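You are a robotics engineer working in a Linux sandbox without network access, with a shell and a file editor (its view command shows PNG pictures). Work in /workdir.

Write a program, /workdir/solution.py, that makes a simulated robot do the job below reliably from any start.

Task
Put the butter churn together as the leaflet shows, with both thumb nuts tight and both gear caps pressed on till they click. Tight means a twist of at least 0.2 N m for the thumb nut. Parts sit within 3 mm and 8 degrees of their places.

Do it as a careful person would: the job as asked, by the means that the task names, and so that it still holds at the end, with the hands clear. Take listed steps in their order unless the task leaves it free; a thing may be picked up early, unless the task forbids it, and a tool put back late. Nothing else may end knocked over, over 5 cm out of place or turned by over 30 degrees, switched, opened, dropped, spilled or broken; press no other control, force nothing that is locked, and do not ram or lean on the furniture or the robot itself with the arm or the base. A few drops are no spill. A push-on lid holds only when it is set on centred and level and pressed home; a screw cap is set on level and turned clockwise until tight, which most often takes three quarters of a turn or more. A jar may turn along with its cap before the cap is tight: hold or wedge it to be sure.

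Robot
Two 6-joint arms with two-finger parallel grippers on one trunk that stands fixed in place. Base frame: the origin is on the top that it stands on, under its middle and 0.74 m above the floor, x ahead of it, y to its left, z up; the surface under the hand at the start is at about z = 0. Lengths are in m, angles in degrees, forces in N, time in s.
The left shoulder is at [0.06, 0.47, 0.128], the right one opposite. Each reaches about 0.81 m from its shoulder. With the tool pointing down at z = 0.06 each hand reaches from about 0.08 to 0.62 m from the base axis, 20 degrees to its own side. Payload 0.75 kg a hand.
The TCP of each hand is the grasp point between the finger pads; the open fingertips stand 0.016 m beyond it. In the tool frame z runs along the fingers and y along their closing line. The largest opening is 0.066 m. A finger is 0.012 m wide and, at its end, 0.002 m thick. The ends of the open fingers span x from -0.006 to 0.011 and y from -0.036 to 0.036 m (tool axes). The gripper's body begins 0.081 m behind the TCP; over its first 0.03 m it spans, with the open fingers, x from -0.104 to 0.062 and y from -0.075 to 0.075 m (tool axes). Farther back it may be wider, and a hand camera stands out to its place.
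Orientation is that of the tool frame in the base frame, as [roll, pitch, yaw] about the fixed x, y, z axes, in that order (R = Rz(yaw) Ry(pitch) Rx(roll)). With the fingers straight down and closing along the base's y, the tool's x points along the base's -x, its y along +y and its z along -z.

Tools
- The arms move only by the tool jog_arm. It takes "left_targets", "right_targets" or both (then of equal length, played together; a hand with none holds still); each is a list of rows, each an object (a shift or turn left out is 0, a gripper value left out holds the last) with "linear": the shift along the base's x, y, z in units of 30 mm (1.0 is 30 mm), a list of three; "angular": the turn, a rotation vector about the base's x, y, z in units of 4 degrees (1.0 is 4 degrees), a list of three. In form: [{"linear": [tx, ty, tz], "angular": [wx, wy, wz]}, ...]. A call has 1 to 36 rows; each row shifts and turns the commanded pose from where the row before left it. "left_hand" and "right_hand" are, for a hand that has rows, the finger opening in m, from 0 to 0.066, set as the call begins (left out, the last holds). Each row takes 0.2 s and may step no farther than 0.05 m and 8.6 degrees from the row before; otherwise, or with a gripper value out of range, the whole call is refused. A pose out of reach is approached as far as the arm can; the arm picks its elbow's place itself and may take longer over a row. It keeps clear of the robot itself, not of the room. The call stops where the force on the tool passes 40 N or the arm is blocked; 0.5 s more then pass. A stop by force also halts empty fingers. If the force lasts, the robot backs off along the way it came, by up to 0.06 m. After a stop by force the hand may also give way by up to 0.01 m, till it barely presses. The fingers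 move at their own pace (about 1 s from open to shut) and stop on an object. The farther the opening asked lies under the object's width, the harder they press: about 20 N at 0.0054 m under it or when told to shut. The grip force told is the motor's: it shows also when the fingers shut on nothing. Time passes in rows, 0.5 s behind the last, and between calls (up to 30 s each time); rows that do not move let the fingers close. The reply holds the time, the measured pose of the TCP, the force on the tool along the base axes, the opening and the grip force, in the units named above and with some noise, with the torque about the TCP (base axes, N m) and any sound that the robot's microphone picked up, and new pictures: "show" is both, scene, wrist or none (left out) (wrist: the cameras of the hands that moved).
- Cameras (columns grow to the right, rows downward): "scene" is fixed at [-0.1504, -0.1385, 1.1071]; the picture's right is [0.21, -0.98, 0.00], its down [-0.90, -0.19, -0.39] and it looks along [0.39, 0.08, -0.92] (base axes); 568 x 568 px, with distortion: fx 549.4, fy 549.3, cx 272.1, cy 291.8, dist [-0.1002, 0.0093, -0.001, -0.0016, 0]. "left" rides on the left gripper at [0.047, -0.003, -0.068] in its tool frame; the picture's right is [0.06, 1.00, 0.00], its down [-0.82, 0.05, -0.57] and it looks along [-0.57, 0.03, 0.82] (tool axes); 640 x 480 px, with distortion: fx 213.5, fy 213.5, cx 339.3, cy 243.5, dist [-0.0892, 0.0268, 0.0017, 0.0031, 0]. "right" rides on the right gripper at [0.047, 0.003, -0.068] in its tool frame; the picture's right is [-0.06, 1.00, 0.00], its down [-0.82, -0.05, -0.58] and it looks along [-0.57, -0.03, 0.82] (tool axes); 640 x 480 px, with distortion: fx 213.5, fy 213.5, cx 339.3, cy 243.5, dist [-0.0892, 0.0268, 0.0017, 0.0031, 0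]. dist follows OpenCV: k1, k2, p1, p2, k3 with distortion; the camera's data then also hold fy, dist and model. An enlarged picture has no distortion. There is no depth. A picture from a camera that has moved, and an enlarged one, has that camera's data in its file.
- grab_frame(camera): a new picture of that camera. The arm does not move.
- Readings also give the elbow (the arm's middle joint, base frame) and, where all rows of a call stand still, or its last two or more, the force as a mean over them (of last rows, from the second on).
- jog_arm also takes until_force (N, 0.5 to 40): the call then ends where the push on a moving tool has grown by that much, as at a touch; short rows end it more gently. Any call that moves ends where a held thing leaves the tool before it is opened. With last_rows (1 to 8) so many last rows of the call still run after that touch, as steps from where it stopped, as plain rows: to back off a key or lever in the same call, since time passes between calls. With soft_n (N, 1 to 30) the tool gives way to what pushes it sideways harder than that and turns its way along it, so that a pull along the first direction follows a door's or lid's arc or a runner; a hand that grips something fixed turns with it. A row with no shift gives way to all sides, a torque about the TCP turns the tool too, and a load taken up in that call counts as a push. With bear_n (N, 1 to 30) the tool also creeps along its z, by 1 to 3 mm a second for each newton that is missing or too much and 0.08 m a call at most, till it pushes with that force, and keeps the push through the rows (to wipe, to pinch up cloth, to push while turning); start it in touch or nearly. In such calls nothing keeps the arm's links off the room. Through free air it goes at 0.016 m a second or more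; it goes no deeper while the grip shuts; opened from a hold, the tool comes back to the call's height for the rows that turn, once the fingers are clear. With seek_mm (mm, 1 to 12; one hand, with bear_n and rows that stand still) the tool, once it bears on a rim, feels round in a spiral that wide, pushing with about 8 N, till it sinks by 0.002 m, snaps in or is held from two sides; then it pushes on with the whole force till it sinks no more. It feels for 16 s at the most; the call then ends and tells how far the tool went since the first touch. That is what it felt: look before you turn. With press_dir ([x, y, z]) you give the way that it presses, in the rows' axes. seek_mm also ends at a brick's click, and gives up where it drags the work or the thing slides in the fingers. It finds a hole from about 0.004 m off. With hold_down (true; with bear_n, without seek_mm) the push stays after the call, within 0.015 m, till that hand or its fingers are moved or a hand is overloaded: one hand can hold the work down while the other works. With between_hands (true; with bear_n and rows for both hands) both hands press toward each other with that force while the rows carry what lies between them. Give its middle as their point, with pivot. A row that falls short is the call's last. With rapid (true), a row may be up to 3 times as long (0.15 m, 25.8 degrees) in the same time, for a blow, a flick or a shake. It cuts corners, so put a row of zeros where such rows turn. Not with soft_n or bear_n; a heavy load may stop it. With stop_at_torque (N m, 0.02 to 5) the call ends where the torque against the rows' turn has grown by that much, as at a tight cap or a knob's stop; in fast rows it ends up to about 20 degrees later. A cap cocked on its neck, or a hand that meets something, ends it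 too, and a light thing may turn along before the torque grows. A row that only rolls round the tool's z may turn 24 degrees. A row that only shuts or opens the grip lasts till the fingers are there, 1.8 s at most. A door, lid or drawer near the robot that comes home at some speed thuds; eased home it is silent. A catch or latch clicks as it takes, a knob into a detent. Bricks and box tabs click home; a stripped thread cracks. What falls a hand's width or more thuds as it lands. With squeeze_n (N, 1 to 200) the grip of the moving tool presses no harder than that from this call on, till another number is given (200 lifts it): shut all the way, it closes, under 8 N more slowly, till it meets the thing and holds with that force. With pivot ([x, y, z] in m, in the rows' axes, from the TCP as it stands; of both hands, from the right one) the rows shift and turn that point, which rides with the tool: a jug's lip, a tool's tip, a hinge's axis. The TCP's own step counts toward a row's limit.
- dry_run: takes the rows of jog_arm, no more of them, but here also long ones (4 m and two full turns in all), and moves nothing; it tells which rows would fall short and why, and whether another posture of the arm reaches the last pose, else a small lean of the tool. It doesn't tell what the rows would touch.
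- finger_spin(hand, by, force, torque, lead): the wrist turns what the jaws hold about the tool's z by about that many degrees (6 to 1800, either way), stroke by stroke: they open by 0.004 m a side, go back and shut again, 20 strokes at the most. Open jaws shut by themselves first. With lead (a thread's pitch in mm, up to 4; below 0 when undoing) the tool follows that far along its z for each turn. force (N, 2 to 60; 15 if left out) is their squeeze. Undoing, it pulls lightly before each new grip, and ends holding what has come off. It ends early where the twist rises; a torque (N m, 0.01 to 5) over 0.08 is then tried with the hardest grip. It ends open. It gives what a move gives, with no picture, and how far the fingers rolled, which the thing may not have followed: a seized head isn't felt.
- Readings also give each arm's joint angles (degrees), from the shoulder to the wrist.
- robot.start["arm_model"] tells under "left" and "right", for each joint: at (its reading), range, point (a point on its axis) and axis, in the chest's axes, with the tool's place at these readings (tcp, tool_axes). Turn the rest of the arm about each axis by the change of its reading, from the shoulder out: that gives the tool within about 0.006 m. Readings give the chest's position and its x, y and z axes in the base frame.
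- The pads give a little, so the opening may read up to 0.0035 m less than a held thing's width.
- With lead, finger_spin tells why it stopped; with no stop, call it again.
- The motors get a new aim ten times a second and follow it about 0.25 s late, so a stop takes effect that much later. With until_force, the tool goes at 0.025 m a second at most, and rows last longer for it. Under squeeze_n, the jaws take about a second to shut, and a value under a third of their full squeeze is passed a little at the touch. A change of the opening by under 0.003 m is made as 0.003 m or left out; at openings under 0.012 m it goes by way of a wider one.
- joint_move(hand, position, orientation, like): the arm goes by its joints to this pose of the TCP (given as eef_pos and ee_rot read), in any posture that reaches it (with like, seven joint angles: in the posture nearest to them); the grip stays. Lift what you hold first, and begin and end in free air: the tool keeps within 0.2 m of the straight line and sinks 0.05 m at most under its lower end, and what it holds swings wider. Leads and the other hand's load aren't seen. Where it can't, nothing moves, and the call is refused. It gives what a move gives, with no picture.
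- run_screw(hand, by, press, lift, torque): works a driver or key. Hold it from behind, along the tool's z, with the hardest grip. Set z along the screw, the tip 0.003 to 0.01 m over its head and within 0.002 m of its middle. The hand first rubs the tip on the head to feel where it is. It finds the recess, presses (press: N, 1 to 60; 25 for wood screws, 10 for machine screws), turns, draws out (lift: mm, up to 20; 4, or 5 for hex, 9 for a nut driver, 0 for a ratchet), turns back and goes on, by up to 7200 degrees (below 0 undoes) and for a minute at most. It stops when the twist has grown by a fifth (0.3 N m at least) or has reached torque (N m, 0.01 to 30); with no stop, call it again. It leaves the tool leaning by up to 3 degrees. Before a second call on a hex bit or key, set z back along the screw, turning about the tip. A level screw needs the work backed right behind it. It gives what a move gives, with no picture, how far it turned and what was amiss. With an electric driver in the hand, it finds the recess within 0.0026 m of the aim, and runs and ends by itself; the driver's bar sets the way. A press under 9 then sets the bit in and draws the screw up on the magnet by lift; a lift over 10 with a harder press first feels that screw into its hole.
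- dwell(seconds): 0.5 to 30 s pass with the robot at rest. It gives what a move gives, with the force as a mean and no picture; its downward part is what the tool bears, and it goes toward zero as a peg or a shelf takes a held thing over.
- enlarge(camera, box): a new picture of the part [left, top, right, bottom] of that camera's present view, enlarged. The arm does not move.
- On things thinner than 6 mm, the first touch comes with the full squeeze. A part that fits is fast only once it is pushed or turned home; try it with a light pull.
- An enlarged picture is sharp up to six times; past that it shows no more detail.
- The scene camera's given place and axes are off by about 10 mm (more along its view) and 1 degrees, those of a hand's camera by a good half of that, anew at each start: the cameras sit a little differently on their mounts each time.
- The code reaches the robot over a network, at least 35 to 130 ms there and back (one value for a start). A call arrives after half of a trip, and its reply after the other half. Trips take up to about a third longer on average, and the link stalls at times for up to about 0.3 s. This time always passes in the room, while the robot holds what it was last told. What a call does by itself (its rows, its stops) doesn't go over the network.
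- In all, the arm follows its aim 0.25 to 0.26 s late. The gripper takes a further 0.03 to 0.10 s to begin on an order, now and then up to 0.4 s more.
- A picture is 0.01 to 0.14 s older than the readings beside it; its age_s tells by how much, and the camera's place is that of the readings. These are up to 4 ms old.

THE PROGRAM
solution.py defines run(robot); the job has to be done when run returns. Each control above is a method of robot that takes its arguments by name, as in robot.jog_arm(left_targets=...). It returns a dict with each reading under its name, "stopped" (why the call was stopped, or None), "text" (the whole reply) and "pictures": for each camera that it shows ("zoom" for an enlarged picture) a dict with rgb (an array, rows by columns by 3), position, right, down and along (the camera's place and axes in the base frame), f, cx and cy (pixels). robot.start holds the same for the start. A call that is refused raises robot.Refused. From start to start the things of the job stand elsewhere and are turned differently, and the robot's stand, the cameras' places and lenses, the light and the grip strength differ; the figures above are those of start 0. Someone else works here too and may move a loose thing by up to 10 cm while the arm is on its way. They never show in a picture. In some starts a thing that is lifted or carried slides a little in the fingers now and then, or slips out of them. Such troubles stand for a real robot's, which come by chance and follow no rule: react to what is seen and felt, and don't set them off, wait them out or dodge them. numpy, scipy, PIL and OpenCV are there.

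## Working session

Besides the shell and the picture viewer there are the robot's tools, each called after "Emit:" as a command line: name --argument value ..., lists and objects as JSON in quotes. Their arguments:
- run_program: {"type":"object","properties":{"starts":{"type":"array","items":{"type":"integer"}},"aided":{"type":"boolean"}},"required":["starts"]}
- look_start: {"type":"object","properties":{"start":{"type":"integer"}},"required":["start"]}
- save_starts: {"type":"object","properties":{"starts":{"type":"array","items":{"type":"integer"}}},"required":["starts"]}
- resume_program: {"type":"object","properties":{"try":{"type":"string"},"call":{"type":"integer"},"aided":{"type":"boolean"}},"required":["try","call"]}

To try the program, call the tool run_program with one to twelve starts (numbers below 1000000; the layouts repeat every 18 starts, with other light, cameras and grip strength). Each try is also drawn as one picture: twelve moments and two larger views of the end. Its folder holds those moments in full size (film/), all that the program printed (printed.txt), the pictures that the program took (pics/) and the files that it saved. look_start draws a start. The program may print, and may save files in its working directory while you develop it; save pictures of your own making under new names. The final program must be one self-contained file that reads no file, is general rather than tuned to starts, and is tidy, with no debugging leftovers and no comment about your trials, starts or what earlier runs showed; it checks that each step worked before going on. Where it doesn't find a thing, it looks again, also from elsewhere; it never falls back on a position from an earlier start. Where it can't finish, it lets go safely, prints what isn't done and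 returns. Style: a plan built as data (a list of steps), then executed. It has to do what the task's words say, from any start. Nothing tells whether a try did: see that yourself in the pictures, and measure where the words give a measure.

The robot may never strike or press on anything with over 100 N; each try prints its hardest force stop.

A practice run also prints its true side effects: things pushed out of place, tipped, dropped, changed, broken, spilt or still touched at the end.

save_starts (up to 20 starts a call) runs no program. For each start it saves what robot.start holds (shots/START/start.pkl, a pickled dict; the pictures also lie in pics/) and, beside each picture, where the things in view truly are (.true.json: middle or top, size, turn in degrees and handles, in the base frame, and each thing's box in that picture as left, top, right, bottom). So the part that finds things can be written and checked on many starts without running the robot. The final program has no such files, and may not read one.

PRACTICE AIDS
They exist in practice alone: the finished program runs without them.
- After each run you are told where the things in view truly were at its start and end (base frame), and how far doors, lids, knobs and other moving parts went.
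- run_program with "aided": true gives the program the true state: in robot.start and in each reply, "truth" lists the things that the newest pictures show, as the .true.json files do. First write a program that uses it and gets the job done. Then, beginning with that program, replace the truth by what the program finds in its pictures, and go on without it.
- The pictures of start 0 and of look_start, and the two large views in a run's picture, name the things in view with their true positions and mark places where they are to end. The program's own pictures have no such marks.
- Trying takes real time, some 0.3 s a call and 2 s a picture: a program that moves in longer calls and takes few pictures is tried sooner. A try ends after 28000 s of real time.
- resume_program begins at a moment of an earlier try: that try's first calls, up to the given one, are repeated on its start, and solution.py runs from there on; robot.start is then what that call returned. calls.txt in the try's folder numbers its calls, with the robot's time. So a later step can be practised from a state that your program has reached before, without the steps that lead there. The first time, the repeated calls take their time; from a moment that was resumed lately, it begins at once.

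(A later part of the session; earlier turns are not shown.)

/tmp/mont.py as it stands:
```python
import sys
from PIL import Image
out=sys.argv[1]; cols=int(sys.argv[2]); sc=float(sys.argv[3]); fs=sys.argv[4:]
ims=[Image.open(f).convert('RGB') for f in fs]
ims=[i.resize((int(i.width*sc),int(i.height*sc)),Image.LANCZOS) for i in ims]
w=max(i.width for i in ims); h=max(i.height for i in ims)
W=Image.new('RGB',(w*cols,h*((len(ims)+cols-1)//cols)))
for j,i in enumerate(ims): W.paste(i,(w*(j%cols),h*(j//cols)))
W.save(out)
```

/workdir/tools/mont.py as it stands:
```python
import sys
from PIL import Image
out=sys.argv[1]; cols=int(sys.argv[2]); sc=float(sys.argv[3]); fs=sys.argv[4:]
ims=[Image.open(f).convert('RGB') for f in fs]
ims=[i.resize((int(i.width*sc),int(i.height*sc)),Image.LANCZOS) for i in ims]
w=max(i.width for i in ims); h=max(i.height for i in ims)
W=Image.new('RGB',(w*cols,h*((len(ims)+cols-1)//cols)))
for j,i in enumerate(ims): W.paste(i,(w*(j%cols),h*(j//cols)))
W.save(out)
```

Emit:
run_program --starts '[110,111,112,113,114,115,116,117,118,119]'

```text
start 110: the program ran to its end; ended at 1831 s after 1451 calls; force stops 0; side effects: none; picture: runs/042_start110/film.png
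truly, at the start (base frame, m): churn stand middle [0.325, -0.052, 0.072], turned -80.0 degrees; dasher shaft middle [0.389, 0.329, 0.081], turned -86.0 degrees; churn paddle middle [0.255, 0.298, 0.023], turned -86.0 degrees; churn paddle middle [0.223, 0.167, 0.023], turned 169.0 degrees; paddle spacer middle [0.341, 0.283, 0.019], turned -43.0 degrees; churn lid middle [0.423, -0.315, 0.031], turned -90.0 degrees; shaft bushing middle [0.369, 0.193, 0.02], turned 130.0 degrees; small gear middle [0.234, -0.5, 0.006], turned -171.0 degrees; crank wheel middle [0.242, -0.251, 0.035], turned -112.0 degrees; gear cap middle [0.429, 0.148, 0.019], turned 97.0 degrees; thumb nut middle [0.166, -0.151, 0.007], turned 124.0 degrees; gear cap middle [0.472, 0.355, 0.008], turned -92.0 degrees; thumb nut middle [0.207, -0.435, 0.01], turned -135.0 degrees; dasher board middle [0.319, 0.239, 0.018], turned -86.0 degrees; lid board middle [0.358, -0.315, 0.006], turned -90.0 degrees; churn leaflet middle [0.626, -0.017, 0.133], turned -91.0 degrees
truly, at the end (base frame, m): churn stand middle [0.324, -0.051, 0.072], turned -81.0 degrees; dasher shaft middle [0.324, -0.051, 0.091], turned -171.0 degrees; churn paddle middle [0.324, -0.051, 0.097], turned -171.0 degrees; churn paddle middle [0.324, -0.051, 0.061], turned 99.0 degrees; paddle spacer middle [0.325, -0.051, 0.079], turned -150.0 degrees; churn lid middle [0.324, -0.052, 0.137], turned -81.0 degrees; shaft bushing middle [0.324, -0.051, 0.126], turned 102.0 degrees; small gear middle [0.324, -0.051, 0.14], turned -83.0 degrees; crank wheel middle [0.379, -0.043, 0.158], turned -81.0 degrees; gear cap middle [0.324, -0.051, 0.155], turned 77.0 degrees; thumb nut middle [0.312, 0.026, 0.133], turned 101.0 degrees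; gear cap middle [0.379, -0.043, 0.155], turned -47.0 degrees; thumb nut middle [0.336, -0.128, 0.133], turned 127.0 degrees; blue t-shirt middle [0.338, -0.666, 0.028], its own corners (two of the hem, then the upper outer ends) [[0.275, -0.648, 0.002], [0.304, -0.735, 0.002], [0.334, -0.762, 0.001], [0.294, -0.584, 0.001]], the middle of its top edge [0.438, -0.687, 0.002], 20% lying open; napkin middle [0.383, 0.61, 0.022], its own corners [[0.382, 0.504, 0.001], [0.323, 0.572, 0.001], [0.45, 0.689, 0.001], [0.407, 0.615, 0.043]], 23% lying open; sachet middle [0.138, -0.67, 0.011], turned -90.0 degrees
done: stand the shaft in the jar's bearing
done: slide a paddle onto the shaft
done: slide the spacer onto the shaft
done: slide the other paddle onto the shaft
setback (set the lid onto the posts): the lid is not in the fingers
done: set the lid onto the posts
done: set a thumb nut onto the left post
done: tighten the left thumb nut
done: set the other thumb nut onto the right post
done: tighten the right thumb nut
done: slide the bushing into the lid
done: set the small gear onto the shaft
done: set the crank wheel onto the lid's axle
done: set a gear cap onto the shaft
done: press the shaft's cap home
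done: set the other gear cap onto the axle
done: press the axle's cap home

start 111: the program ran to its end; ended at 1650 s after 1266 calls; force stops 0; side effects: none; picture: runs/042_start111/film.png
truly, at the start (base frame, m): churn stand middle [0.332, -0.002, 0.072], turned -94.0 degrees; dasher shaft middle [0.407, 0.367, 0.081], turned -93.0 degrees; churn paddle middle [0.271, 0.351, 0.023], turned -93.0 degrees; churn paddle middle [0.197, 0.21, 0.022], turned 96.0 degrees; paddle spacer middle [0.321, 0.241, 0.019], turned 100.0 degrees; churn lid middle [0.425, -0.364, 0.031], turned 111.0 degrees; shaft bushing middle [0.364, 0.194, 0.02], turned -93.0 degrees; small gear middle [0.252, -0.287, 0.018], turned 141.0 degrees; crank wheel middle [0.147, -0.244, 0.029], turned -115.0 degrees; gear cap middle [0.459, 0.338, 0.007], turned 91.0 degrees; thumb nut middle [0.256, -0.221, 0.019], turned -105.0 degrees; gear cap middle [0.376, 0.459, 0.008], turned 171.0 degrees; thumb nut middle [0.301, -0.431, 0.01], turned -166.0 degrees; dasher board middle [0.328, 0.285, 0.018], turned -93.0 degrees; churn leaflet middle [0.605, 0.016, 0.133], turned -88.0 degrees; lid board middle [0.333, -0.286, 0.006], turned -84.0 degrees
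truly, at the end (base frame, m): churn stand middle [0.328, 0.0, 0.072], turned -97.0 degrees; churn paddle middle [0.327, 0.0, 0.097], turned -100.0 degrees; churn paddle middle [0.327, -0.001, 0.061], turned 172.0 degrees; churn lid middle [0.328, -0.001, 0.137], turned -97.0 degrees; shaft bushing middle [0.328, 0.0, 0.126], turned -87.0 degrees; small gear middle [0.328, 0.0, 0.14], turned 173.0 degrees; crank wheel middle [0.383, -0.008, 0.158], turned -97.0 degrees; gear cap middle [0.327, 0.0, 0.155], turned 30.0 degrees; thumb nut middle [0.337, 0.078, 0.133], turned -5.0 degrees; gear cap middle [0.382, -0.008, 0.155], turned -1.0 degrees; thumb nut middle [0.318, -0.077, 0.133], turned -13.0 degrees; blue t-shirt middle [0.338, -0.616, 0.028], its own corners (two of the hem, then the upper outer ends) [[0.275, -0.598, 0.002], [0.304, -0.685, 0.002], [0.334, -0.712, 0.001], [0.294, -0.534, 0.001]], the middle of its top edge [0.438, -0.637, 0.002], 20% lying open; sachet middle [0.138, -0.62, 0.011], turned -90.0 degrees; napkin middle [0.383, 0.66, 0.022], its own corners [[0.382, 0.554, 0.001], [0.323, 0.622, 0.001], [0.45, 0.739, 0.001], [0.407, 0.665, 0.043]], 23% lying open; lid board middle [0.333, -0.286, 0.006], turned -84.0 degrees; dasher board middle [0.323, 0.286, 0.018], turned -92.0 degrees
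done: stand the shaft in the jar's bearing
done: slide a paddle onto the shaft
done: slide the spacer onto the shaft
done: slide the other paddle onto the shaft
done: set the lid onto the posts
done: set a thumb nut onto the left post
done: tighten the left thumb nut
done: set the other thumb nut onto the right post
done: tighten the right thumb nut
done: slide the bushing into the lid
done: set the small gear onto the shaft
done: set the crank wheel onto the lid's axle
done: set a gear cap onto the shaft
done: press the shaft's cap home
setback (set the other gear cap onto the axle): the gear cap is not where it was seen
done: set the other gear cap onto the axle
done: press the axle's cap home

start 112: the program ran to its end; ended at 1882 s after 1393 calls; force stops 0; side effects: none; picture: runs/042_start112/film.png
truly, at the start (base frame, m): churn stand middle [0.318, -0.14, 0.072], turned -90.0 degrees; dasher shaft middle [0.401, 0.234, 0.081], turned -85.0 degrees; churn paddle middle [0.269, 0.199, 0.023], turned -85.0 degrees; churn paddle middle [0.17, 0.056, 0.011], turned 62.0 degrees; paddle spacer middle [0.2, -0.037, 0.007], turned 8.0 degrees; churn lid middle [0.423, -0.415, 0.031], turned -90.0 degrees; shaft bushing middle [0.348, 0.245, 0.02], turned 37.0 degrees; small gear middle [0.385, -0.574, 0.006], turned 126.0 degrees; crank wheel middle [0.275, -0.306, 0.035], turned -96.0 degrees; gear cap middle [0.403, 0.187, 0.019], turned -126.0 degrees; thumb nut middle [0.209, -0.487, 0.012], turned 111.0 degrees; gear cap middle [0.448, -0.059, 0.007], turned -178.0 degrees; thumb nut middle [0.318, -0.407, 0.019], turned -49.0 degrees; dasher board middle [0.335, 0.142, 0.018], turned -85.0 degrees; churn leaflet middle [0.626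, -0.165, 0.133], turned -90.0 degrees; lid board middle [0.358, -0.415, 0.006], turned -90.0 degrees
truly, at the end (base frame, m): churn stand middle [0.313, -0.145, 0.072], turned -92.0 degrees; churn paddle middle [0.313, -0.146, 0.097], turned 179.0 degrees; churn paddle middle [0.313, -0.145, 0.061], turned -1.0 degrees; paddle spacer middle [0.313, -0.146, 0.079], turned -82.0 degrees; churn lid middle [0.313, -0.145, 0.137], turned -92.0 degrees; shaft bushing middle [0.313, -0.145, 0.126], turned -55.0 degrees; small gear middle [0.313, -0.145, 0.14], turned -91.0 degrees; crank wheel middle [0.368, -0.147, 0.158], turned -92.0 degrees; gear cap middle [0.368, -0.147, 0.155], turned -171.0 degrees; thumb nut middle [0.31, -0.223, 0.133], turned 33.0 degrees; gear cap middle [0.313, -0.145, 0.155], turned -59.0 degrees; thumb nut middle [0.317, -0.067, 0.133], turned -141.0 degrees; napkin middle [0.383, 0.51, 0.022], its own corners [[0.382, 0.404, 0.001], [0.323, 0.472, 0.001], [0.449, 0.589, 0.001], [0.407, 0.515, 0.043]], 23% lying open; lid board middle [0.358, -0.415, 0.006], turned -90.0 degrees; blue t-shirt middle [0.338, -0.766, 0.028], its own corners (two of the hem, then the upper outer ends) [[0.275, -0.748, 0.002], [0.304, -0.835, 0.002], [0.334, -0.862, 0.001], [0.294, -0.684, 0.001]], the middle of its top edge [0.438, -0.787, 0.002], 20% lying open; sachet middle [0.138, -0.77, 0.011], turned -90.0 degrees
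done: stand the shaft in the jar's bearing
done: slide a paddle onto the shaft
done: slide the spacer onto the shaft
done: slide the other paddle onto the shaft
done: set the lid onto the posts
done: set a thumb nut onto the left post
done: tighten the left thumb nut
done: set the other thumb nut onto the right post
done: tighten the right thumb nut
done: slide the bushing into the lid
done: set the small gear onto the shaft
done: set the crank wheel onto the lid's axle
done: set a gear cap onto the shaft
done: press the shaft's cap home
setback (set the other gear cap onto the axle): the gear cap is not in the fingers
done: set the other gear cap onto the axle
done: press the axle's cap home

start 113: the program ran to its end; ended at 1604 s after 1329 calls; force stops 0; side effects: none; picture: runs/042_start113/film.png
truly, at the start (base frame, m): churn stand middle [0.295, 0.0, 0.072], turned -90.0 degrees; dasher shaft middle [0.354, 0.361, 0.081], turned -84.0 degrees; churn paddle middle [0.222, 0.325, 0.023], turned -84.0 degrees; churn paddle middle [0.212, 0.164, 0.023], turned 0.0 degrees; paddle spacer middle [0.117, 0.277, 0.007], turned 102.0 degrees; churn lid middle [0.355, -0.331, 0.031], turned -88.0 degrees; shaft bushing middle [0.309, 0.224, 0.02], turned -160.0 degrees; small gear middle [0.25, -0.439, 0.006], turned -168.0 degrees; crank wheel middle [0.198, -0.168, 0.035], turned -15.0 degrees; gear cap middle [0.369, 0.28, 0.019], turned 20.0 degrees; thumb nut middle [0.127, -0.348, 0.007], turned 164.0 degrees; gear cap middle [0.399, 0.057, 0.007], turned -44.0 degrees; thumb nut middle [0.21, -0.273, 0.019], turned -103.0 degrees; dasher board middle [0.288, 0.269, 0.018], turned -84.0 degrees; lid board middle [0.308, -0.265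, 0.006], turned -90.0 degrees; churn leaflet middle [0.572, 0.016, 0.133], turned -88.0 degrees
truly, at the end (base frame, m): churn stand middle [0.295, 0.0, 0.072], turned -88.0 degrees; dasher shaft middle [0.295, -0.001, 0.091], turned -87.0 degrees; churn paddle middle [0.295, 0.0, 0.097], turned 1.0 degrees; churn paddle middle [0.295, 0.0, 0.061], turned 93.0 degrees; paddle spacer middle [0.296, -0.001, 0.079], turned -105.0 degrees; churn lid middle [0.295, -0.001, 0.137], turned -88.0 degrees; shaft bushing middle [0.295, -0.001, 0.126], turned 152.0 degrees; small gear middle [0.295, -0.001, 0.14], turned -87.0 degrees; crank wheel middle [0.351, 0.0, 0.158], turned -90.0 degrees; gear cap middle [0.35, 0.0, 0.155], turned -6.0 degrees; thumb nut middle [0.297, -0.078, 0.133], turned 98.0 degrees; gear cap middle [0.295, -0.001, 0.155], turned 4.0 degrees; thumb nut middle [0.293, 0.078, 0.133], turned 124.0 degrees; blue t-shirt middle [0.288, -0.616, 0.028], its own corners (two of the hem, then the upper outer ends) [[0.225, -0.598, 0.002], [0.254, -0.685, 0.002], [0.284, -0.712, 0.001], [0.244, -0.534, 0.001]], the middle of its top edge [0.388, -0.637, 0.002], 20% lying open; napkin middle [0.333, 0.66, 0.022], its own corners [[0.332, 0.554, 0.001], [0.273, 0.622, 0.001], [0.4, 0.739, 0.001], [0.357, 0.665, 0.043]], 23% lying open; sachet middle [0.088, -0.62, 0.011], turned -90.0 degrees
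done: stand the shaft in the jar's bearing
done: slide a paddle onto the shaft
done: slide the spacer onto the shaft
done: slide the other paddle onto the shaft
done: set the lid onto the posts
done: set a thumb nut onto the left post
done: tighten the left thumb nut
done: set the other thumb nut onto the right post
done: tighten the right thumb nut
done: slide the bushing into the lid
done: set the small gear onto the shaft
done: set the crank wheel onto the lid's axle
done: set a gear cap onto the shaft
done: press the shaft's cap home
done: set the other gear cap onto the axle
done: press the axle's cap home

start 114: the program ran to its end; ended at 1784 s after 1494 calls; force stops 0; side effects: none; picture: runs/042_start114/film.png
truly, at the start (base frame, m): churn stand middle [0.324, -0.006, 0.072], turned -94.0 degrees; dasher shaft middle [0.413, 0.37, 0.081], turned -90.0 degrees; churn paddle middle [0.278, 0.348, 0.023], turned -90.0 degrees; churn paddle middle [0.301, 0.188, 0.023], turned -140.0 degrees; paddle spacer middle [0.212, 0.076, 0.007], turned 109.0 degrees; churn lid middle [0.397, -0.27, 0.031], turned -92.0 degrees; shaft bushing middle [0.181, 0.255, 0.008], turned -138.0 degrees; small gear middle [0.298, -0.322, 0.018], turned -97.0 degrees; crank wheel middle [0.218, -0.203, 0.035], turned 121.0 degrees; gear cap middle [0.353, 0.437, 0.007], turned 58.0 degrees; thumb nut middle [0.195, -0.296, 0.019], turned -3.0 degrees; gear cap middle [0.484, 0.331, 0.007], turned -81.0 degrees; thumb nut middle [0.345, -0.443, 0.007], turned -79.0 degrees; dasher board middle [0.338, 0.285, 0.018], turned -90.0 degrees; churn leaflet middle [0.597, 0.002, 0.133], turned -90.0 degrees; lid board middle [0.333, -0.268, 0.006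], turned -92.0 degrees
truly, at the end (base frame, m): churn stand middle [0.324, -0.005, 0.072], turned -94.0 degrees; dasher shaft middle [0.324, -0.005, 0.091], turned 155.0 degrees; churn paddle middle [0.153, -0.063, 0.011], turned -138.0 degrees; churn paddle middle [0.324, -0.005, 0.061], turned 153.0 degrees; paddle spacer middle [0.212, 0.076, 0.007], turned 109.0 degrees; churn lid middle [0.397, -0.27, 0.031], turned -92.0 degrees; shaft bushing middle [0.181, 0.255, 0.008], turned -138.0 degrees; small gear middle [0.298, -0.322, 0.018], turned -97.0 degrees; crank wheel middle [0.218, -0.203, 0.035], turned 121.0 degrees; gear cap middle [0.353, 0.437, 0.007], turned 58.0 degrees; thumb nut middle [0.195, -0.296, 0.019], turned -3.0 degrees; gear cap middle [0.484, 0.331, 0.007], turned -81.0 degrees; thumb nut middle [0.345, -0.443, 0.007], turned -79.0 degrees; blue t-shirt middle [0.338, -0.616, 0.028], its own corners (two of the hem, then the upper outer ends) [[0.275, -0.598, 0.002], [0.304, -0.685, 0.002], [0.334, -0.712, 0.001], [0.294, -0.534, 0.001]], the middle of its top edge [0.438, -0.637, 0.002], 20% lying open; sachet middle [0.138, -0.62, 0.011], turned -90.0 degrees; napkin middle [0.383, 0.66, 0.022], its own corners [[0.382, 0.554, 0.001], [0.323, 0.622, 0.001], [0.45, 0.739, 0.001], [0.407, 0.665, 0.043]], 23% lying open
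done: stand the shaft in the jar's bearing
setback (slide a paddle onto the shaft): the paddle is not on its seat
setback (slide a paddle onto the shaft): the paddle does not go on
setback (slide a paddle onto the shaft): no hand can bring the paddle to its place
setback (slide a paddle onto the shaft): the paddle does not go on
setback (slide a paddle onto the shaft): no hand can bring the paddle to its place
setback (slide a paddle onto the shaft): the paddle is not on its seat
setback (slide a paddle onto the shaft): the paddle is not on its seat
setback (slide a paddle onto the shaft): the paddle is not on its seat
setback (slide a paddle onto the shaft): the paddle does not go on
setback (slide a paddle onto the shaft): no hand can bring the paddle to its place
setback (slide a paddle onto the shaft): no hand can bring the paddle to its place
setback (slide a paddle onto the shaft): the paddle does not go on
not done: slide a paddle onto the shaft
not done: slide the spacer onto the shaft
not done: slide the other paddle onto the shaft
not done: set the lid onto the posts
not done: set a thumb nut onto the left post
not done: tighten the left thumb nut
not done: set the other thumb nut onto the right post
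not done: tighten the right thumb nut
not done: slide the bushing into the lid
not done: set the small gear onto the shaft
not done: set the crank wheel onto the lid's axle
not done: set a gear cap onto the shaft
not done: press the shaft's cap home
not done: set the other gear cap onto the axle
not done: press the axle's cap home

start 115: the program ran to its end; ended at 1866 s after 1424 calls; force stops 0; side effects: none; picture: runs/042_start115/film.png
truly, at the start (base frame, m): churn stand middle [0.313, -0.148, 0.072], turned -91.0 degrees; dasher shaft middle [0.413, 0.22, 0.081], turned -90.0 degrees; churn paddle middle [0.278, 0.198, 0.023], turned -90.0 degrees; churn paddle middle [0.338, 0.041, 0.023], turned 177.0 degrees; paddle spacer middle [0.187, 0.193, 0.007], turned 43.0 degrees; churn lid middle [0.457, -0.492, 0.031], turned -115.0 degrees; shaft bushing middle [0.372, 0.179, 0.02], turned -21.0 degrees; small gear middle [0.195, -0.597, 0.006], turned -81.0 degrees; crank wheel middle [0.281, -0.429, 0.035], turned -17.0 degrees; gear cap middle [0.483, -0.071, 0.007], turned 122.0 degrees; thumb nut middle [0.315, -0.277, 0.013], turned -127.0 degrees; gear cap middle [0.482, -0.035, 0.007], turned 163.0 degrees; thumb nut middle [0.186, -0.318, 0.007], turned 76.0 degrees; dasher board middle [0.338, 0.135, 0.018], turned -90.0 degrees; lid board middle [0.358, -0.415, 0.006], turned -90.0 degrees; churn leaflet middle [0.618, -0.135, 0.133], turned -90.0 degrees
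truly, at the end (base frame, m): churn stand middle [0.311, -0.149, 0.072], turned -91.0 degrees; dasher shaft middle [0.311, -0.149, 0.091], turned 178.0 degrees; churn paddle middle [0.311, -0.149, 0.097], turned 180.0 degrees; churn paddle middle [0.311, -0.149, 0.061], turned 178.0 degrees; paddle spacer middle [0.311, -0.148, 0.079], turned -24.0 degrees; churn lid middle [0.312, -0.149, 0.137], turned -91.0 degrees; shaft bushing middle [0.311, -0.149, 0.126], turned -108.0 degrees; small gear middle [0.311, -0.149, 0.14], turned -2.0 degrees; crank wheel middle [0.367, -0.15, 0.158], turned -91.0 degrees; gear cap middle [0.311, -0.149, 0.155], turned 135.0 degrees; thumb nut middle [0.312, -0.071, 0.133], turned -30.0 degrees; gear cap middle [0.367, -0.151, 0.155], turned -155.0 degrees; thumb nut middle [0.309, -0.227, 0.133], turned 15.0 degrees; napkin middle [0.383, 0.51, 0.022], its own corners [[0.382, 0.404, 0.001], [0.323, 0.472, 0.001], [0.449, 0.589, 0.001], [0.407, 0.515, 0.043]], 23% lying open; lid board middle [0.358, -0.415, 0.006], turned -90.0 degrees; blue t-shirt middle [0.338, -0.766, 0.028], its own corners (two of the hem, then the upper outer ends) [[0.275, -0.748, 0.002], [0.304, -0.835, 0.002], [0.334, -0.862, 0.001], [0.294, -0.684, 0.001]], the middle of its top edge [0.438, -0.787, 0.002], 20% lying open
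done: stand the shaft in the jar's bearing
done: slide a paddle onto the shaft
done: slide the spacer onto the shaft
done: slide the other paddle onto the shaft
done: set the lid onto the posts
done: set a thumb nut onto the left post
done: tighten the left thumb nut
done: set the other thumb nut onto the right post
done: tighten the right thumb nut
done: slide the bushing into the lid
done: set the small gear onto the shaft
done: set the crank wheel onto the lid's axle
done: set a gear cap onto the shaft
done: press the shaft's cap home
done: set the other gear cap onto the axle
done: press the axle's cap home

start 116: the program ran to its end; ended at 1731 s after 1295 calls; force stops 0; side effects: none; picture: runs/042_start116/film.png
truly, at the start (base frame, m): churn stand middle [0.318, -0.04, 0.072], turned -90.0 degrees; dasher shaft middle [0.399, 0.33, 0.081], turned -92.0 degrees; churn paddle middle [0.263, 0.314, 0.023], turned -92.0 degrees; churn paddle middle [0.258, 0.188, 0.023], turned -92.0 degrees; paddle spacer middle [0.205, 0.07, 0.007], turned 173.0 degrees; churn lid middle [0.445, -0.346, 0.031], turned 178.0 degrees; shaft bushing middle [0.185, 0.18, 0.008], turned 7.0 degrees; small gear middle [0.085, -0.289, 0.006], turned -67.0 degrees; crank wheel middle [0.193, -0.22, 0.031], turned 154.0 degrees; gear cap middle [0.451, 0.192, 0.007], turned 149.0 degrees; thumb nut middle [0.363, -0.167, 0.007], turned 97.0 degrees; gear cap middle [0.419, 0.04, 0.007], turned 156.0 degrees; thumb nut middle [0.18, -0.118, 0.007], turned -13.0 degrees; dasher board middle [0.32, 0.248, 0.018], turned -92.0 degrees; churn leaflet middle [0.608, -0.011, 0.133], turned -91.0 degrees; lid board middle [0.358, -0.315, 0.006], turned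 -90.0 degrees
truly, at the end (base frame, m): churn stand middle [0.315, -0.039, 0.072], turned -89.0 degrees; dasher shaft middle [0.315, -0.039, 0.091], turned -177.0 degrees; churn paddle middle [0.315, -0.039, 0.097], turned 92.0 degrees; churn paddle middle [0.315, -0.039, 0.061], turned -177.0 degrees; paddle spacer middle [0.314, -0.039, 0.079], turned -170.0 degrees; churn lid middle [0.315, -0.039, 0.137], turned -89.0 degrees; shaft bushing middle [0.315, -0.039, 0.126], turned -87.0 degrees; small gear middle [0.314, -0.039, 0.14], turned -88.0 degrees; crank wheel middle [0.37, -0.039, 0.158], turned -90.0 degrees; gear cap middle [0.37, -0.038, 0.155], turned 74.0 degrees; thumb nut middle [0.314, 0.039, 0.133], turned 50.0 degrees; gear cap middle [0.315, -0.039, 0.155], turned -166.0 degrees; thumb nut middle [0.315, -0.117, 0.133], turned 178.0 degrees; blue t-shirt middle [0.338, -0.666, 0.028], its own corners (two of the hem, then the upper outer ends) [[0.275, -0.648, 0.002], [0.304, -0.735, 0.002], [0.334, -0.762, 0.001], [0.294, -0.584, 0.001]], the middle of its top edge [0.438, -0.687, 0.002], 20% lying open; napkin middle [0.383, 0.61, 0.022], its own corners [[0.381, 0.504, 0.001], [0.323, 0.572, 0.001], [0.449, 0.689, 0.001], [0.407, 0.615, 0.043]], 23% lying open; sachet middle [0.138, -0.67, 0.011], turned -90.0 degrees
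done: stand the shaft in the jar's bearing
done: slide a paddle onto the shaft
done: slide the spacer onto the shaft
setback (slide the other paddle onto the shaft): a part slipped out of the left hand
done: slide the other paddle onto the shaft
done: set the lid onto the posts
done: set a thumb nut onto the left post
done: tighten the left thumb nut
done: set the other thumb nut onto the right post
done: tighten the right thumb nut
done: slide the bushing into the lid
done: set the small gear onto the shaft
done: set the crank wheel onto the lid's axle
done: set a gear cap onto the shaft
done: press the shaft's cap home
done: set the other gear cap onto the axle
done: press the axle's cap home

start 117: the program ran to its end; ended at 1640 s after 1345 calls; force stops 0; side effects: none; picture: runs/042_start117/film.png
truly, at the start (base frame, m): churn stand middle [0.318, -0.04, 0.072], turned -90.0 degrees; dasher shaft middle [0.413, 0.32, 0.081], turned -90.0 degrees; churn paddle middle [0.278, 0.298, 0.023], turned -90.0 degrees; churn paddle middle [0.291, 0.147, 0.023], turned -95.0 degrees; paddle spacer middle [0.203, 0.1, 0.007], turned 159.0 degrees; churn lid middle [0.424, -0.293, 0.031], turned -86.0 degrees; shaft bushing middle [0.37, 0.274, 0.02], turned -142.0 degrees; small gear middle [0.297, -0.192, 0.018], turned -108.0 degrees; crank wheel middle [0.153, -0.307, 0.023], turned 50.0 degrees; gear cap middle [0.474, 0.252, 0.007], turned -101.0 degrees; thumb nut middle [0.224, -0.497, 0.007], turned 25.0 degrees; gear cap middle [0.471, 0.311, 0.007], turned -147.0 degrees; thumb nut middle [0.309, -0.29, 0.019], turned 95.0 degrees; dasher board middle [0.338, 0.235, 0.018], turned -90.0 degrees; lid board middle [0.358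, -0.315, 0.006], turned -90.0 degrees; churn leaflet middle [0.621, -0.022, 0.133], turned -87.0 degrees
truly, at the end (base frame, m): churn stand middle [0.319, -0.037, 0.072], turned -91.0 degrees; dasher shaft middle [0.319, -0.038, 0.091], turned -89.0 degrees; churn paddle middle [0.319, -0.037, 0.097], turned -179.0 degrees; churn paddle middle [0.319, -0.038, 0.061], turned -179.0 degrees; paddle spacer middle [0.319, -0.037, 0.079], turned 150.0 degrees; churn lid middle [0.319, -0.038, 0.137], turned -91.0 degrees; shaft bushing middle [0.319, -0.038, 0.126], turned 169.0 degrees; small gear middle [0.319, -0.038, 0.14], turned -89.0 degrees; crank wheel middle [0.374, -0.039, 0.158], turned -91.0 degrees; gear cap middle [0.319, -0.038, 0.155], turned -168.0 degrees; thumb nut middle [0.318, -0.115, 0.133], turned 95.0 degrees; gear cap middle [0.374, -0.039, 0.155], turned -35.0 degrees; thumb nut middle [0.32, 0.041, 0.133], turned -150.0 degrees; blue t-shirt middle [0.338, -0.666, 0.028], its own corners (two of the hem, then the upper outer ends) [[0.275, -0.648, 0.002], [0.304, -0.735, 0.002], [0.334, -0.762, 0.001], [0.294, -0.584, 0.001]], the middle of its top edge [0.438, -0.687, 0.002], 20% lying open; napkin middle [0.383, 0.61, 0.022], its own corners [[0.381, 0.504, 0.001], [0.323, 0.572, 0.001], [0.449, 0.689, 0.001], [0.407, 0.615, 0.043]], 23% lying open; sachet middle [0.138, -0.67, 0.011], turned -90.0 degrees
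done: stand the shaft in the jar's bearing
done: slide a paddle onto the shaft
done: slide the spacer onto the shaft
done: slide the other paddle onto the shaft
done: set the lid onto the posts
done: set a thumb nut onto the left post
done: tighten the left thumb nut
done: set the other thumb nut onto the right post
done: tighten the right thumb nut
done: slide the bushing into the lid
done: set the small gear onto the shaft
done: set the crank wheel onto the lid's axle
done: set a gear cap onto the shaft
done: press the shaft's cap home
done: set the other gear cap onto the axle
done: press the axle's cap home

start 118: the program ran to its end; ended at 1752 s after 1289 calls; force stops 0; side effects: none; picture: runs/042_start118/film.png
truly, at the start (base frame, m): churn stand middle [0.313, -0.045, 0.072], turned -92.0 degrees; dasher shaft middle [0.413, 0.319, 0.081], turned -91.0 degrees; churn paddle middle [0.278, 0.299, 0.023], turned -91.0 degrees; churn paddle middle [0.231, 0.168, 0.023], turned 49.0 degrees; paddle spacer middle [0.349, 0.164, 0.019], turned 140.0 degrees; churn lid middle [0.453, -0.376, 0.031], turned -169.0 degrees; shaft bushing middle [0.204, 0.057, 0.008], turned -7.0 degrees; small gear middle [0.092, -0.224, 0.006], turned -77.0 degrees; crank wheel middle [0.284, -0.423, 0.035], turned 172.0 degrees; gear cap middle [0.473, -0.002, 0.007], turned -66.0 degrees; thumb nut middle [0.439, -0.226, 0.019], turned 158.0 degrees; gear cap middle [0.205, 0.366, 0.007], turned -159.0 degrees; thumb nut middle [0.164, -0.259, 0.007], turned -17.0 degrees; dasher board middle [0.337, 0.236, 0.018], turned -91.0 degrees; lid board middle [0.358, -0.315, 0.006], turned -90.0 degrees; churn leaflet middle [0.632, -0.034, 0.133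], turned -89.0 degrees
truly, at the end (base frame, m): churn stand middle [0.313, -0.044, 0.072], turned -94.0 degrees; dasher shaft middle [0.313, -0.044, 0.091], turned -94.0 degrees; churn paddle middle [0.313, -0.044, 0.097], turned -94.0 degrees; churn paddle middle [0.313, -0.044, 0.061], turned 86.0 degrees; paddle spacer middle [0.314, -0.044, 0.079], turned 115.0 degrees; churn lid middle [0.314, -0.044, 0.137], turned -95.0 degrees; shaft bushing middle [0.313, -0.044, 0.126], turned -94.0 degrees; small gear middle [0.313, -0.044, 0.14], turned -94.0 degrees; crank wheel middle [0.369, -0.049, 0.158], turned -95.0 degrees; gear cap middle [0.313, -0.044, 0.155], turned -55.0 degrees; thumb nut middle [0.319, 0.034, 0.133], turned 174.0 degrees; gear cap middle [0.369, -0.049, 0.155], turned -35.0 degrees; thumb nut middle [0.307, -0.122, 0.133], turned -23.0 degrees; blue t-shirt middle [0.338, -0.666, 0.028], its own corners (two of the hem, then the upper outer ends) [[0.275, -0.648, 0.002], [0.304, -0.735, 0.002], [0.334, -0.762, 0.001], [0.294, -0.584, 0.001]], the middle of its top edge [0.438, -0.687, 0.002], 20% lying open; napkin middle [0.383, 0.61, 0.022], its own corners [[0.381, 0.504, 0.001], [0.323, 0.572, 0.001], [0.449, 0.689, 0.001], [0.407, 0.615, 0.043]], 23% lying open; sachet middle [0.138, -0.67, 0.011], turned -90.0 degrees
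done: stand the shaft in the jar's bearing
done: slide a paddle onto the shaft
done: slide the spacer onto the shaft
done: slide the other paddle onto the shaft
done: set the lid onto the posts
setback (set a thumb nut onto the left post): the thumb nut is not where it was seen
done: set a thumb nut onto the left post
done: tighten the left thumb nut
done: set the other thumb nut onto the right post
done: tighten the right thumb nut
done: slide the bushing into the lid
done: set the small gear onto the shaft
done: set the crank wheel onto the lid's axle
done: set a gear cap onto the shaft
done: press the shaft's cap home
done: set the other gear cap onto the axle
done: press the axle's cap home

start 119: the program ran to its end; ended at 1792 s after 1353 calls; force stops 0; side effects: none; picture: runs/042_start119/film.png
truly, at the start (base frame, m): churn stand middle [0.315, -0.04, 0.072], turned -92.0 degrees; dasher shaft middle [0.413, 0.32, 0.081], turned -90.0 degrees; churn paddle middle [0.278, 0.298, 0.023], turned -90.0 degrees; churn paddle middle [0.278, 0.172, 0.023], turned -90.0 degrees; paddle spacer middle [0.192, 0.259, 0.007], turned 115.0 degrees; churn lid middle [0.425, -0.37, 0.031], turned -179.0 degrees; shaft bushing middle [0.202, 0.006, 0.008], turned 112.0 degrees; small gear middle [0.254, -0.241, 0.018], turned -132.0 degrees; crank wheel middle [0.158, -0.288, 0.023], turned -23.0 degrees; gear cap middle [0.392, 0.396, 0.007], turned -71.0 degrees; thumb nut middle [0.264, -0.477, 0.007], turned -109.0 degrees; gear cap middle [0.264, 0.396, 0.007], turned 104.0 degrees; thumb nut middle [0.316, -0.191, 0.019], turned 176.0 degrees; dasher board middle [0.338, 0.235, 0.018], turned -90.0 degrees; churn leaflet middle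 [0.627, -0.061, 0.133], turned -90.0 degrees; lid board middle [0.358, -0.315, 0.006], turned -90.0 degrees
truly, at the end (base frame, m): churn stand middle [0.319, -0.034, 0.072], turned -94.0 degrees; dasher shaft middle [0.319, -0.034, 0.091], turned -95.0 degrees; churn paddle middle [0.319, -0.035, 0.097], turned 175.0 degrees; churn paddle middle [0.319, -0.034, 0.061], turned 88.0 degrees; paddle spacer middle [0.319, -0.035, 0.079], turned 8.0 degrees; churn lid middle [0.319, -0.034, 0.137], turned -93.0 degrees; shaft bushing middle [0.319, -0.034, 0.126], turned 144.0 degrees; small gear middle [0.319, -0.035, 0.14], turned -93.0 degrees; crank wheel middle [0.374, -0.037, 0.158], turned -93.0 degrees; gear cap middle [0.374, -0.037, 0.155], turned -179.0 degrees; thumb nut middle [0.314, -0.112, 0.133], turned -76.0 degrees; gear cap middle [0.319, -0.034, 0.155], turned 100.0 degrees; thumb nut middle [0.324, 0.044, 0.133], turned 163.0 degrees; blue t-shirt middle [0.338, -0.666, 0.028], its own corners (two of the hem, then the upper outer ends) [[0.275, -0.648, 0.002], [0.304, -0.735, 0.002], [0.334, -0.762, 0.001], [0.294, -0.584, 0.001]], the middle of its top edge [0.438, -0.687, 0.002], 20% lying open; napkin middle [0.383, 0.61, 0.022], its own corners [[0.381, 0.504, 0.001], [0.323, 0.572, 0.001], [0.449, 0.689, 0.001], [0.407, 0.615, 0.043]], 23% lying open; sachet middle [0.138, -0.67, 0.011], turned -90.0 degrees
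done: stand the shaft in the jar's bearing
done: slide a paddle onto the shaft
done: slide the spacer onto the shaft
done: slide the other paddle onto the shaft
done: set the lid onto the posts
done: set a thumb nut onto the left post
done: tighten the left thumb nut
done: set the other thumb nut onto the right post
done: tighten the right thumb nut
done: slide the bushing into the lid
done: set the small gear onto the shaft
done: set the crank wheel onto the lid's axle
done: set a gear cap onto the shaft
done: press the shaft's cap home
done: set the other gear cap onto the axle
done: press the axle's cap home
```

```bash
cd /workdir; ls runs/042_start114/pics | grep png | sort -n | head -70 | tr '\n' ' '; cd runs/042_start114/pics; python3 ../../../tools/mont.py /tmp/m.png 6 0.42 $(ls *.png | sort -n | grep zoom | sed -n 3,44p)
```

```text
000_left.png 000_right.png 000_scene.png 004_zoom.png 006_left.png 007_zoom.png 009_left.png 012_left.png 014_left.png 016_left.png 019_left.png 021_left.png 022_zoom.png 026_right.png 028_right.png 031_right.png 033_right.png 035_right.png 038_right.png 040_right.png 046_zoom.png 048_zoom.png 067_zoom.png 072_zoom.png 075_zoom.png 077_zoom.png 080_zoom.png 082_zoom.png 084_zoom.png 125_zoom.png 128_zoom.png 129_zoom.png 133_zoom.png 135_zoom.png 157_zoom.png 161_zoom.png 163_zoom.png 165_zoom.png 167_zoom.png 218_zoom.png 220_zoom.png 221_zoom.png 224_zoom.png 226_zoom.png 228_zoom.png 233_zoom.png 235_zoom.png 249_zoom.png 253_zoom.png 255_zoom.png 257_zoom.png 259_zoom.png 323_zoom.png 343_zoom.png 360_zoom.png 388_zoom.png 425_zoom.png 447_zoom.png 469_zoom.png 496_zoom.png 516_zoom.png 518_zoom.png 523_zoom.png 525_zoom.png 537_zoom.png 540_zoom.png 542_zoom.png 545_zoom.png 547_zoom.png 598_zoom.png 
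```

View /tmp/m.png

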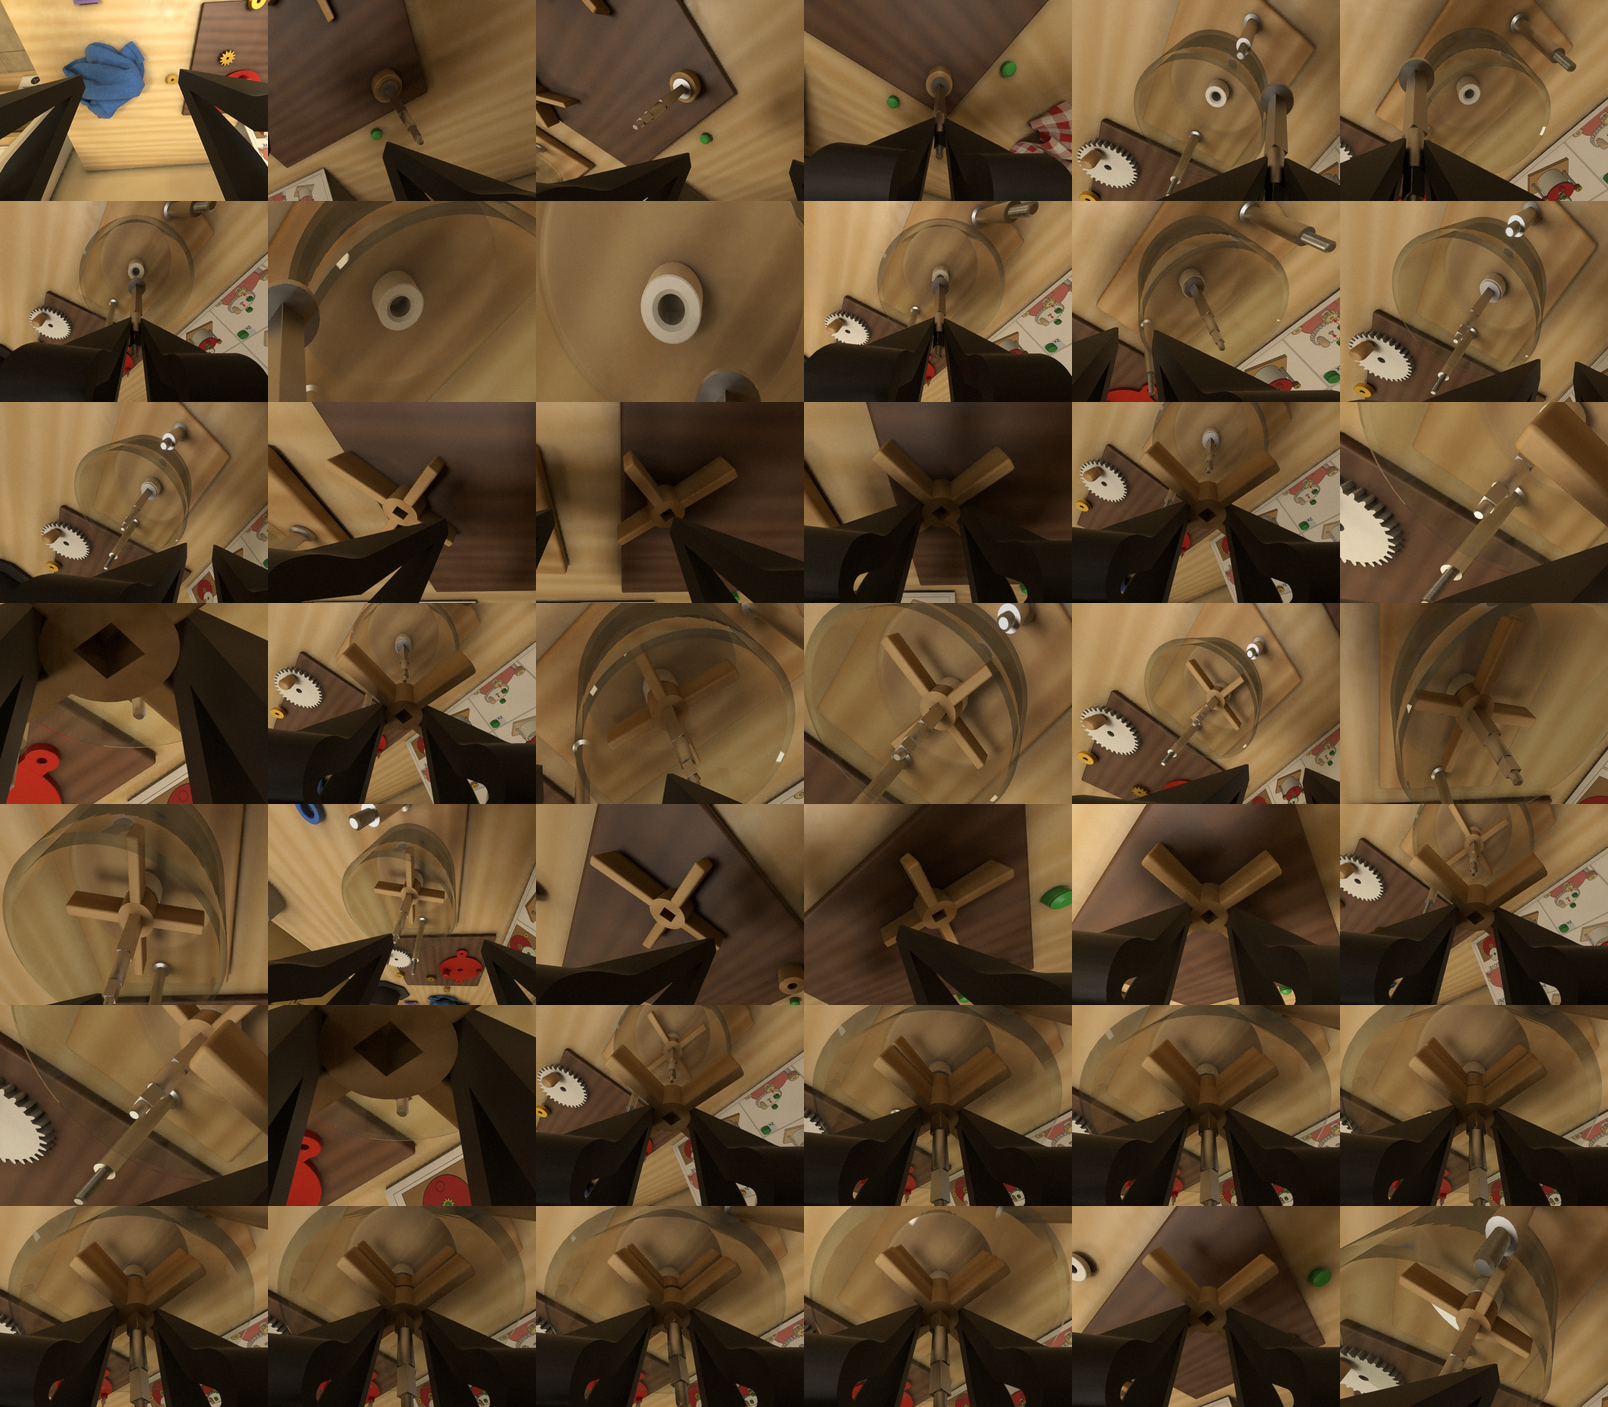

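```bash
cd /workdir && cat src/50_calibrate.py; cat tools/replay.py | head -40; ls shots | tr '\n' ' '
```

```text
# ---------------------------------------------------------------- calibration

class Map:
    """A grid over the table's top."""

    def __init__(self, low, high, pitch):
        self.low, self.pitch = np.array(low, float), pitch
        self.points = np.stack(np.meshgrid(*(np.arange(a, b, pitch) for a, b in zip(low, high)), indexing="ij"), -1)

    def sample(self, view, image, height):
        """The image laid out on the grid at that height, and where the view really shows it."""
        points = np.dstack([self.points, np.full(self.points.shape[:2], height)])
        pixels = view.project(points).astype(np.float32)
        ahead = unit(points - view.eye) @ view.frame[:3, 2] > 0.5
        free = cv2.remap(view.free, pixels, None, cv2.INTER_NEAREST) > 0
        return cv2.remap(image, pixels, None, cv2.INTER_LINEAR), ahead & free

    def stencil(self, shape, reach):
        """A function of x and y, sampled at this grid's pitch."""
        steps = np.arange(-(reach // self.pitch), reach // self.pitch + 1) * self.pitch
        return shape(np.stack(np.meshgrid(steps, steps, indexing="ij"), -1)).astype(np.float32)


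def fit_fingers(view, opening):
    """Where the fingers are in a view that has the camera's told place on the hand. They may be
    much nearer or farther than told."""
    edges = finger_edges(opening)
    sight = unit(FINGERTIP - view.eye)
    hits = [hit for along in range(-36, 37, 3) for hit in slide(view, edges, pose(along * sight), 24)]
    guesses = [place for _, place in sorted(hits, key=lambda hit: -hit[0])[:8]] + [np.eye(4)]
    return max((fit([view], edges, guess, firmness(8, 8, 3, 3), (24, 14, 9, 6, 4, 3, 2)) for guess in guesses),
               key=lambda found: found.score)


def locate_camera(arm):
    """Finds how the camera sits on the hand from its view of the fingers."""
    view = arm.picture(apply(arm.tool, (5, 0, 0)), 54)
    view.frame, view.screens = arm.told_mount, []
    found = fit_fingers(view, arm.opening)
    if found.score > arm.mount_score:
        arm.mount, arm.mount_score = inverse(found.place) @ arm.told_mount, found.score


def tone(view):
    """The view's redness, blueness and brightness."""
    return np.log(view.image.blurred(0.6) + 8) @ np.float32([[1, 0, 1 / 3], [-1, -1, 1 / 3], [0, 1, 1 / 3]])


def table_tone(views):
    """The tone of the table, which fills most of the brighter half of a view."""
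    shown = (tone(view)[view.free > 0] for view in views)
    return np.median([np.median(tones[tones[:, 2] > np.median(tones[:, 2])], 0) for tones in shown], 0)


def board_view(view, table):
    """The view with the boards, which are darker and redder than the table, in white on black. The
    red lid counts as hiding them."""
    redness, _, light = np.moveaxis(cv2.blur(tone(view), (3, 3)) - table, 2, 0)
    mask = np.uint8((light < -0.33) & (redness > -0.07 - 0.12 * light))
    mask = cv2.morphologyEx(cv2.morphologyEx(mask, cv2.MORPH_OPEN, np.ones((5, 5))), cv2.MORPH_CLOSE, np.ones((9, 9)))
    result = copy(view)
    result.image = Image(np.dstack([200 * mask] * 3))
    result.free = view.free * cv2.erode(np.uint8(redness < 0.7), np.ones((13, 13)))
    return result


def on_feet(arms, points, margin):
    feet = [(arm.linkage.shoulder, 100) for arm in arms] + [(0 * Z, 60)]
    return np.any([np.linalg.norm(points[..., :2] - foot[:2], axis=-1) < radius + margin for foot, radius in feet], 0)


def guess_boards(arms, views):
    """The two boards' rough places: the dasher board is the one farther left."""
    table = Map((20, -760), (600, 600), 8)
    votes, looks = np.zeros((2, *table.points.shape[:2]), np.float32)
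    for view in views:
        mask, seen = table.sample(view, view.image.rgb[..., 0], BOARD_HEIGHT)
        votes += seen * (mask / 100 - 1)
        looks += seen
    votes[on_feet(arms, table.points, 0)] = 0

    def square(spin, points):
        reach = np.abs(points @ turn(Z, spin)[:2, :2]).max(-1)
        return (reach < 120) - 1.0 * ((reach > 140) & (reach < 165))

    turns = range(-130, -49, 5)
    scores = np.array([cv2.filter2D(votes / (looks + 0.5), -1, table.stencil(partial(square, spin), 240),
                                    borderType=cv2.BORDER_CONSTANT) for spin in turns])
    places = []
    for _ in BOARDS:
        spin, *cell = np.unravel_index(scores.argmax(), scores.shape)
        middle = table.points[tuple(cell)]
        places.append(shift(*middle) @ turn(Z, turns[spin]))
        scores[:, np.linalg.norm(table.points - middle, axis=2) < 250] = -np.inf
    return dict(zip(BOARDS, sorted(places, key=lambda place: -place[1, 3])))


def calibrate(arms, views):
    """Finds the offsets of both arms' joints together with the boards' places, so that the
    boards' edges fit in all views. Gives those places and how well the worse one fits."""
    tables = {arm: table_tone([view for view in views if view.arm is arm]) for arm in arms}
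    masks = [board_view(view, tables[view.arm]) for view in views]
    guesses = guess_boards(arms, masks)
    spread = np.r_[[1.5, 0.7, 0.7, 3, 1.5, 3, 0.3, 0.3, 0.3, 0.15, 0.15, 0.15] * 2, [40, 40, 8] * 2]

    def arrange(values):
        for arm, own in zip(arms, values[:24].reshape(2, 12)):
            arm.offsets, arm.flange = own[:6], pose(own[6:9], rotation(np.radians(own[9:])))
        boards = [guess @ shift(x, y) @ turn(Z, spin)
                  for guess, (x, y, spin) in zip(guesses.values(), values[24:].reshape(2, 3))]
        return boards, [view.arm.true(view.reading) @ view.arm.mount for view in views]

    values = np.zeros(len(spread))
    for reach in (40, 40, 28, 20, 14, 14, 10, 10, 8, 8, 8, 7, 7, 7, 7, 7, 7, 6, 6, 5, 5, 4, 4, 3, 3, 2.5, 2.5):
        nudged = [arrange(values + step) for step in 1e-3 * np.eye(len(values))]
        boards, cameras = arrange(values)
        matrix, pull, scores = np.diag(spread ** -2.0), -values / spread ** 2, [[0], [0]]
        for (i, view), (j, shape) in product(enumerate(masks if reach > 7 else views), enumerate(BOARDS.values())):
            view.frame = cameras[i]
            trace = Trace(view, shape, boards[j], limit=200)
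            if len(trace.points) < 10:
                continue
            width = 0.4 * reach
            gaps, trust, best = trace.search(reach).pulls(boards[j], width)
            slopes = trace.jacobian(boards[j]) @ np.array(
                [difference(boards[j], cameras[i] @ inverse(c[i]) @ b[j]) * 1e3 for b, c in nudged]).T
            weighted = slopes.T * trace.weight * trace.contour * trust / (9 * width ** 2)
            matrix, pull = matrix + weighted @ slopes, pull + weighted @ gaps
            scores[j].extend(best[trace.contour])
        values += np.linalg.solve(matrix, pull)
    boards, _ = arrange(values)
    for view in views:
        view.arm.posed(view)
    return dict(zip(BOARDS, boards)), min(map(np.mean, scores))
exec(open('/workdir/tools/lib.py').read())
import time
class R: pass
def load(path):
    D=pickle.load(open(path,'rb')); r=R(); r.start=D['start']; A={n:Arm(r,n) for n in ('left','right')}
    def mk(d):
        a=A[d['hand']]; v=View(d['pic']); v.arm=a; v.reading=v.frame@inverse(a.told_mount); return a.posed(v)
    return D,A,mk
def calibrated(path,verbose=False):
    D,A,mk=load(path)
    for n,a in A.items():
        ms=[]
        for d in [d for d in D['out'] if d['tag']=='finger' and d['hand']==n]:
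            a.picture=lambda *x,d=d: mk(d); f=locate_camera(a); ms.append(a.mount)
            if verbose: print('  ',n,'finger score %.2f'%f.score,difference(a.told_mount,a.mount)*[1,1,1,57.3,57.3,57.3])
        del a.picture
    V={}
    for tag in ('raw','zoom'):
        V[tag]=[mk(d) for d in D['out'] if d['tag']==tag]
        for v in V[tag]: v.cover(fingers(66),v.tool)
    t=time.time(); boards,score=calibrate(list(A.values()),V['raw'])
    for v in V['zoom']: v.arm.posed(v)
    if verbose:
        print('  score %.2f t %.1f'%(score,time.time()-t))
        for n,a in A.items(): print('  ',n,'off',a.offsets,'flange',difference(np.eye(4),a.flange)*[1,1,1,57.3,57.3,57.3])
        for n,b in boards.items():
            t=[x for x in D['start']['truth'] if x['name']==n]
            if t: print('  ',n,b[:2,3]-np.array(t[0]['centre'][:2])*1e3,'%.1f'%(heading(b)-t[0]['yaw']))
    return D,A,V,boards
0 1 10 109 11 12 13 14 15 16 17 2 3 4 5 6 7 8 9 
```

Emit:
save_starts --starts '[114]'

```text
shots/114: start.pkl, pics/000_scene.true.json, pics/000_right.true.json, pics/000_left.true.json
```

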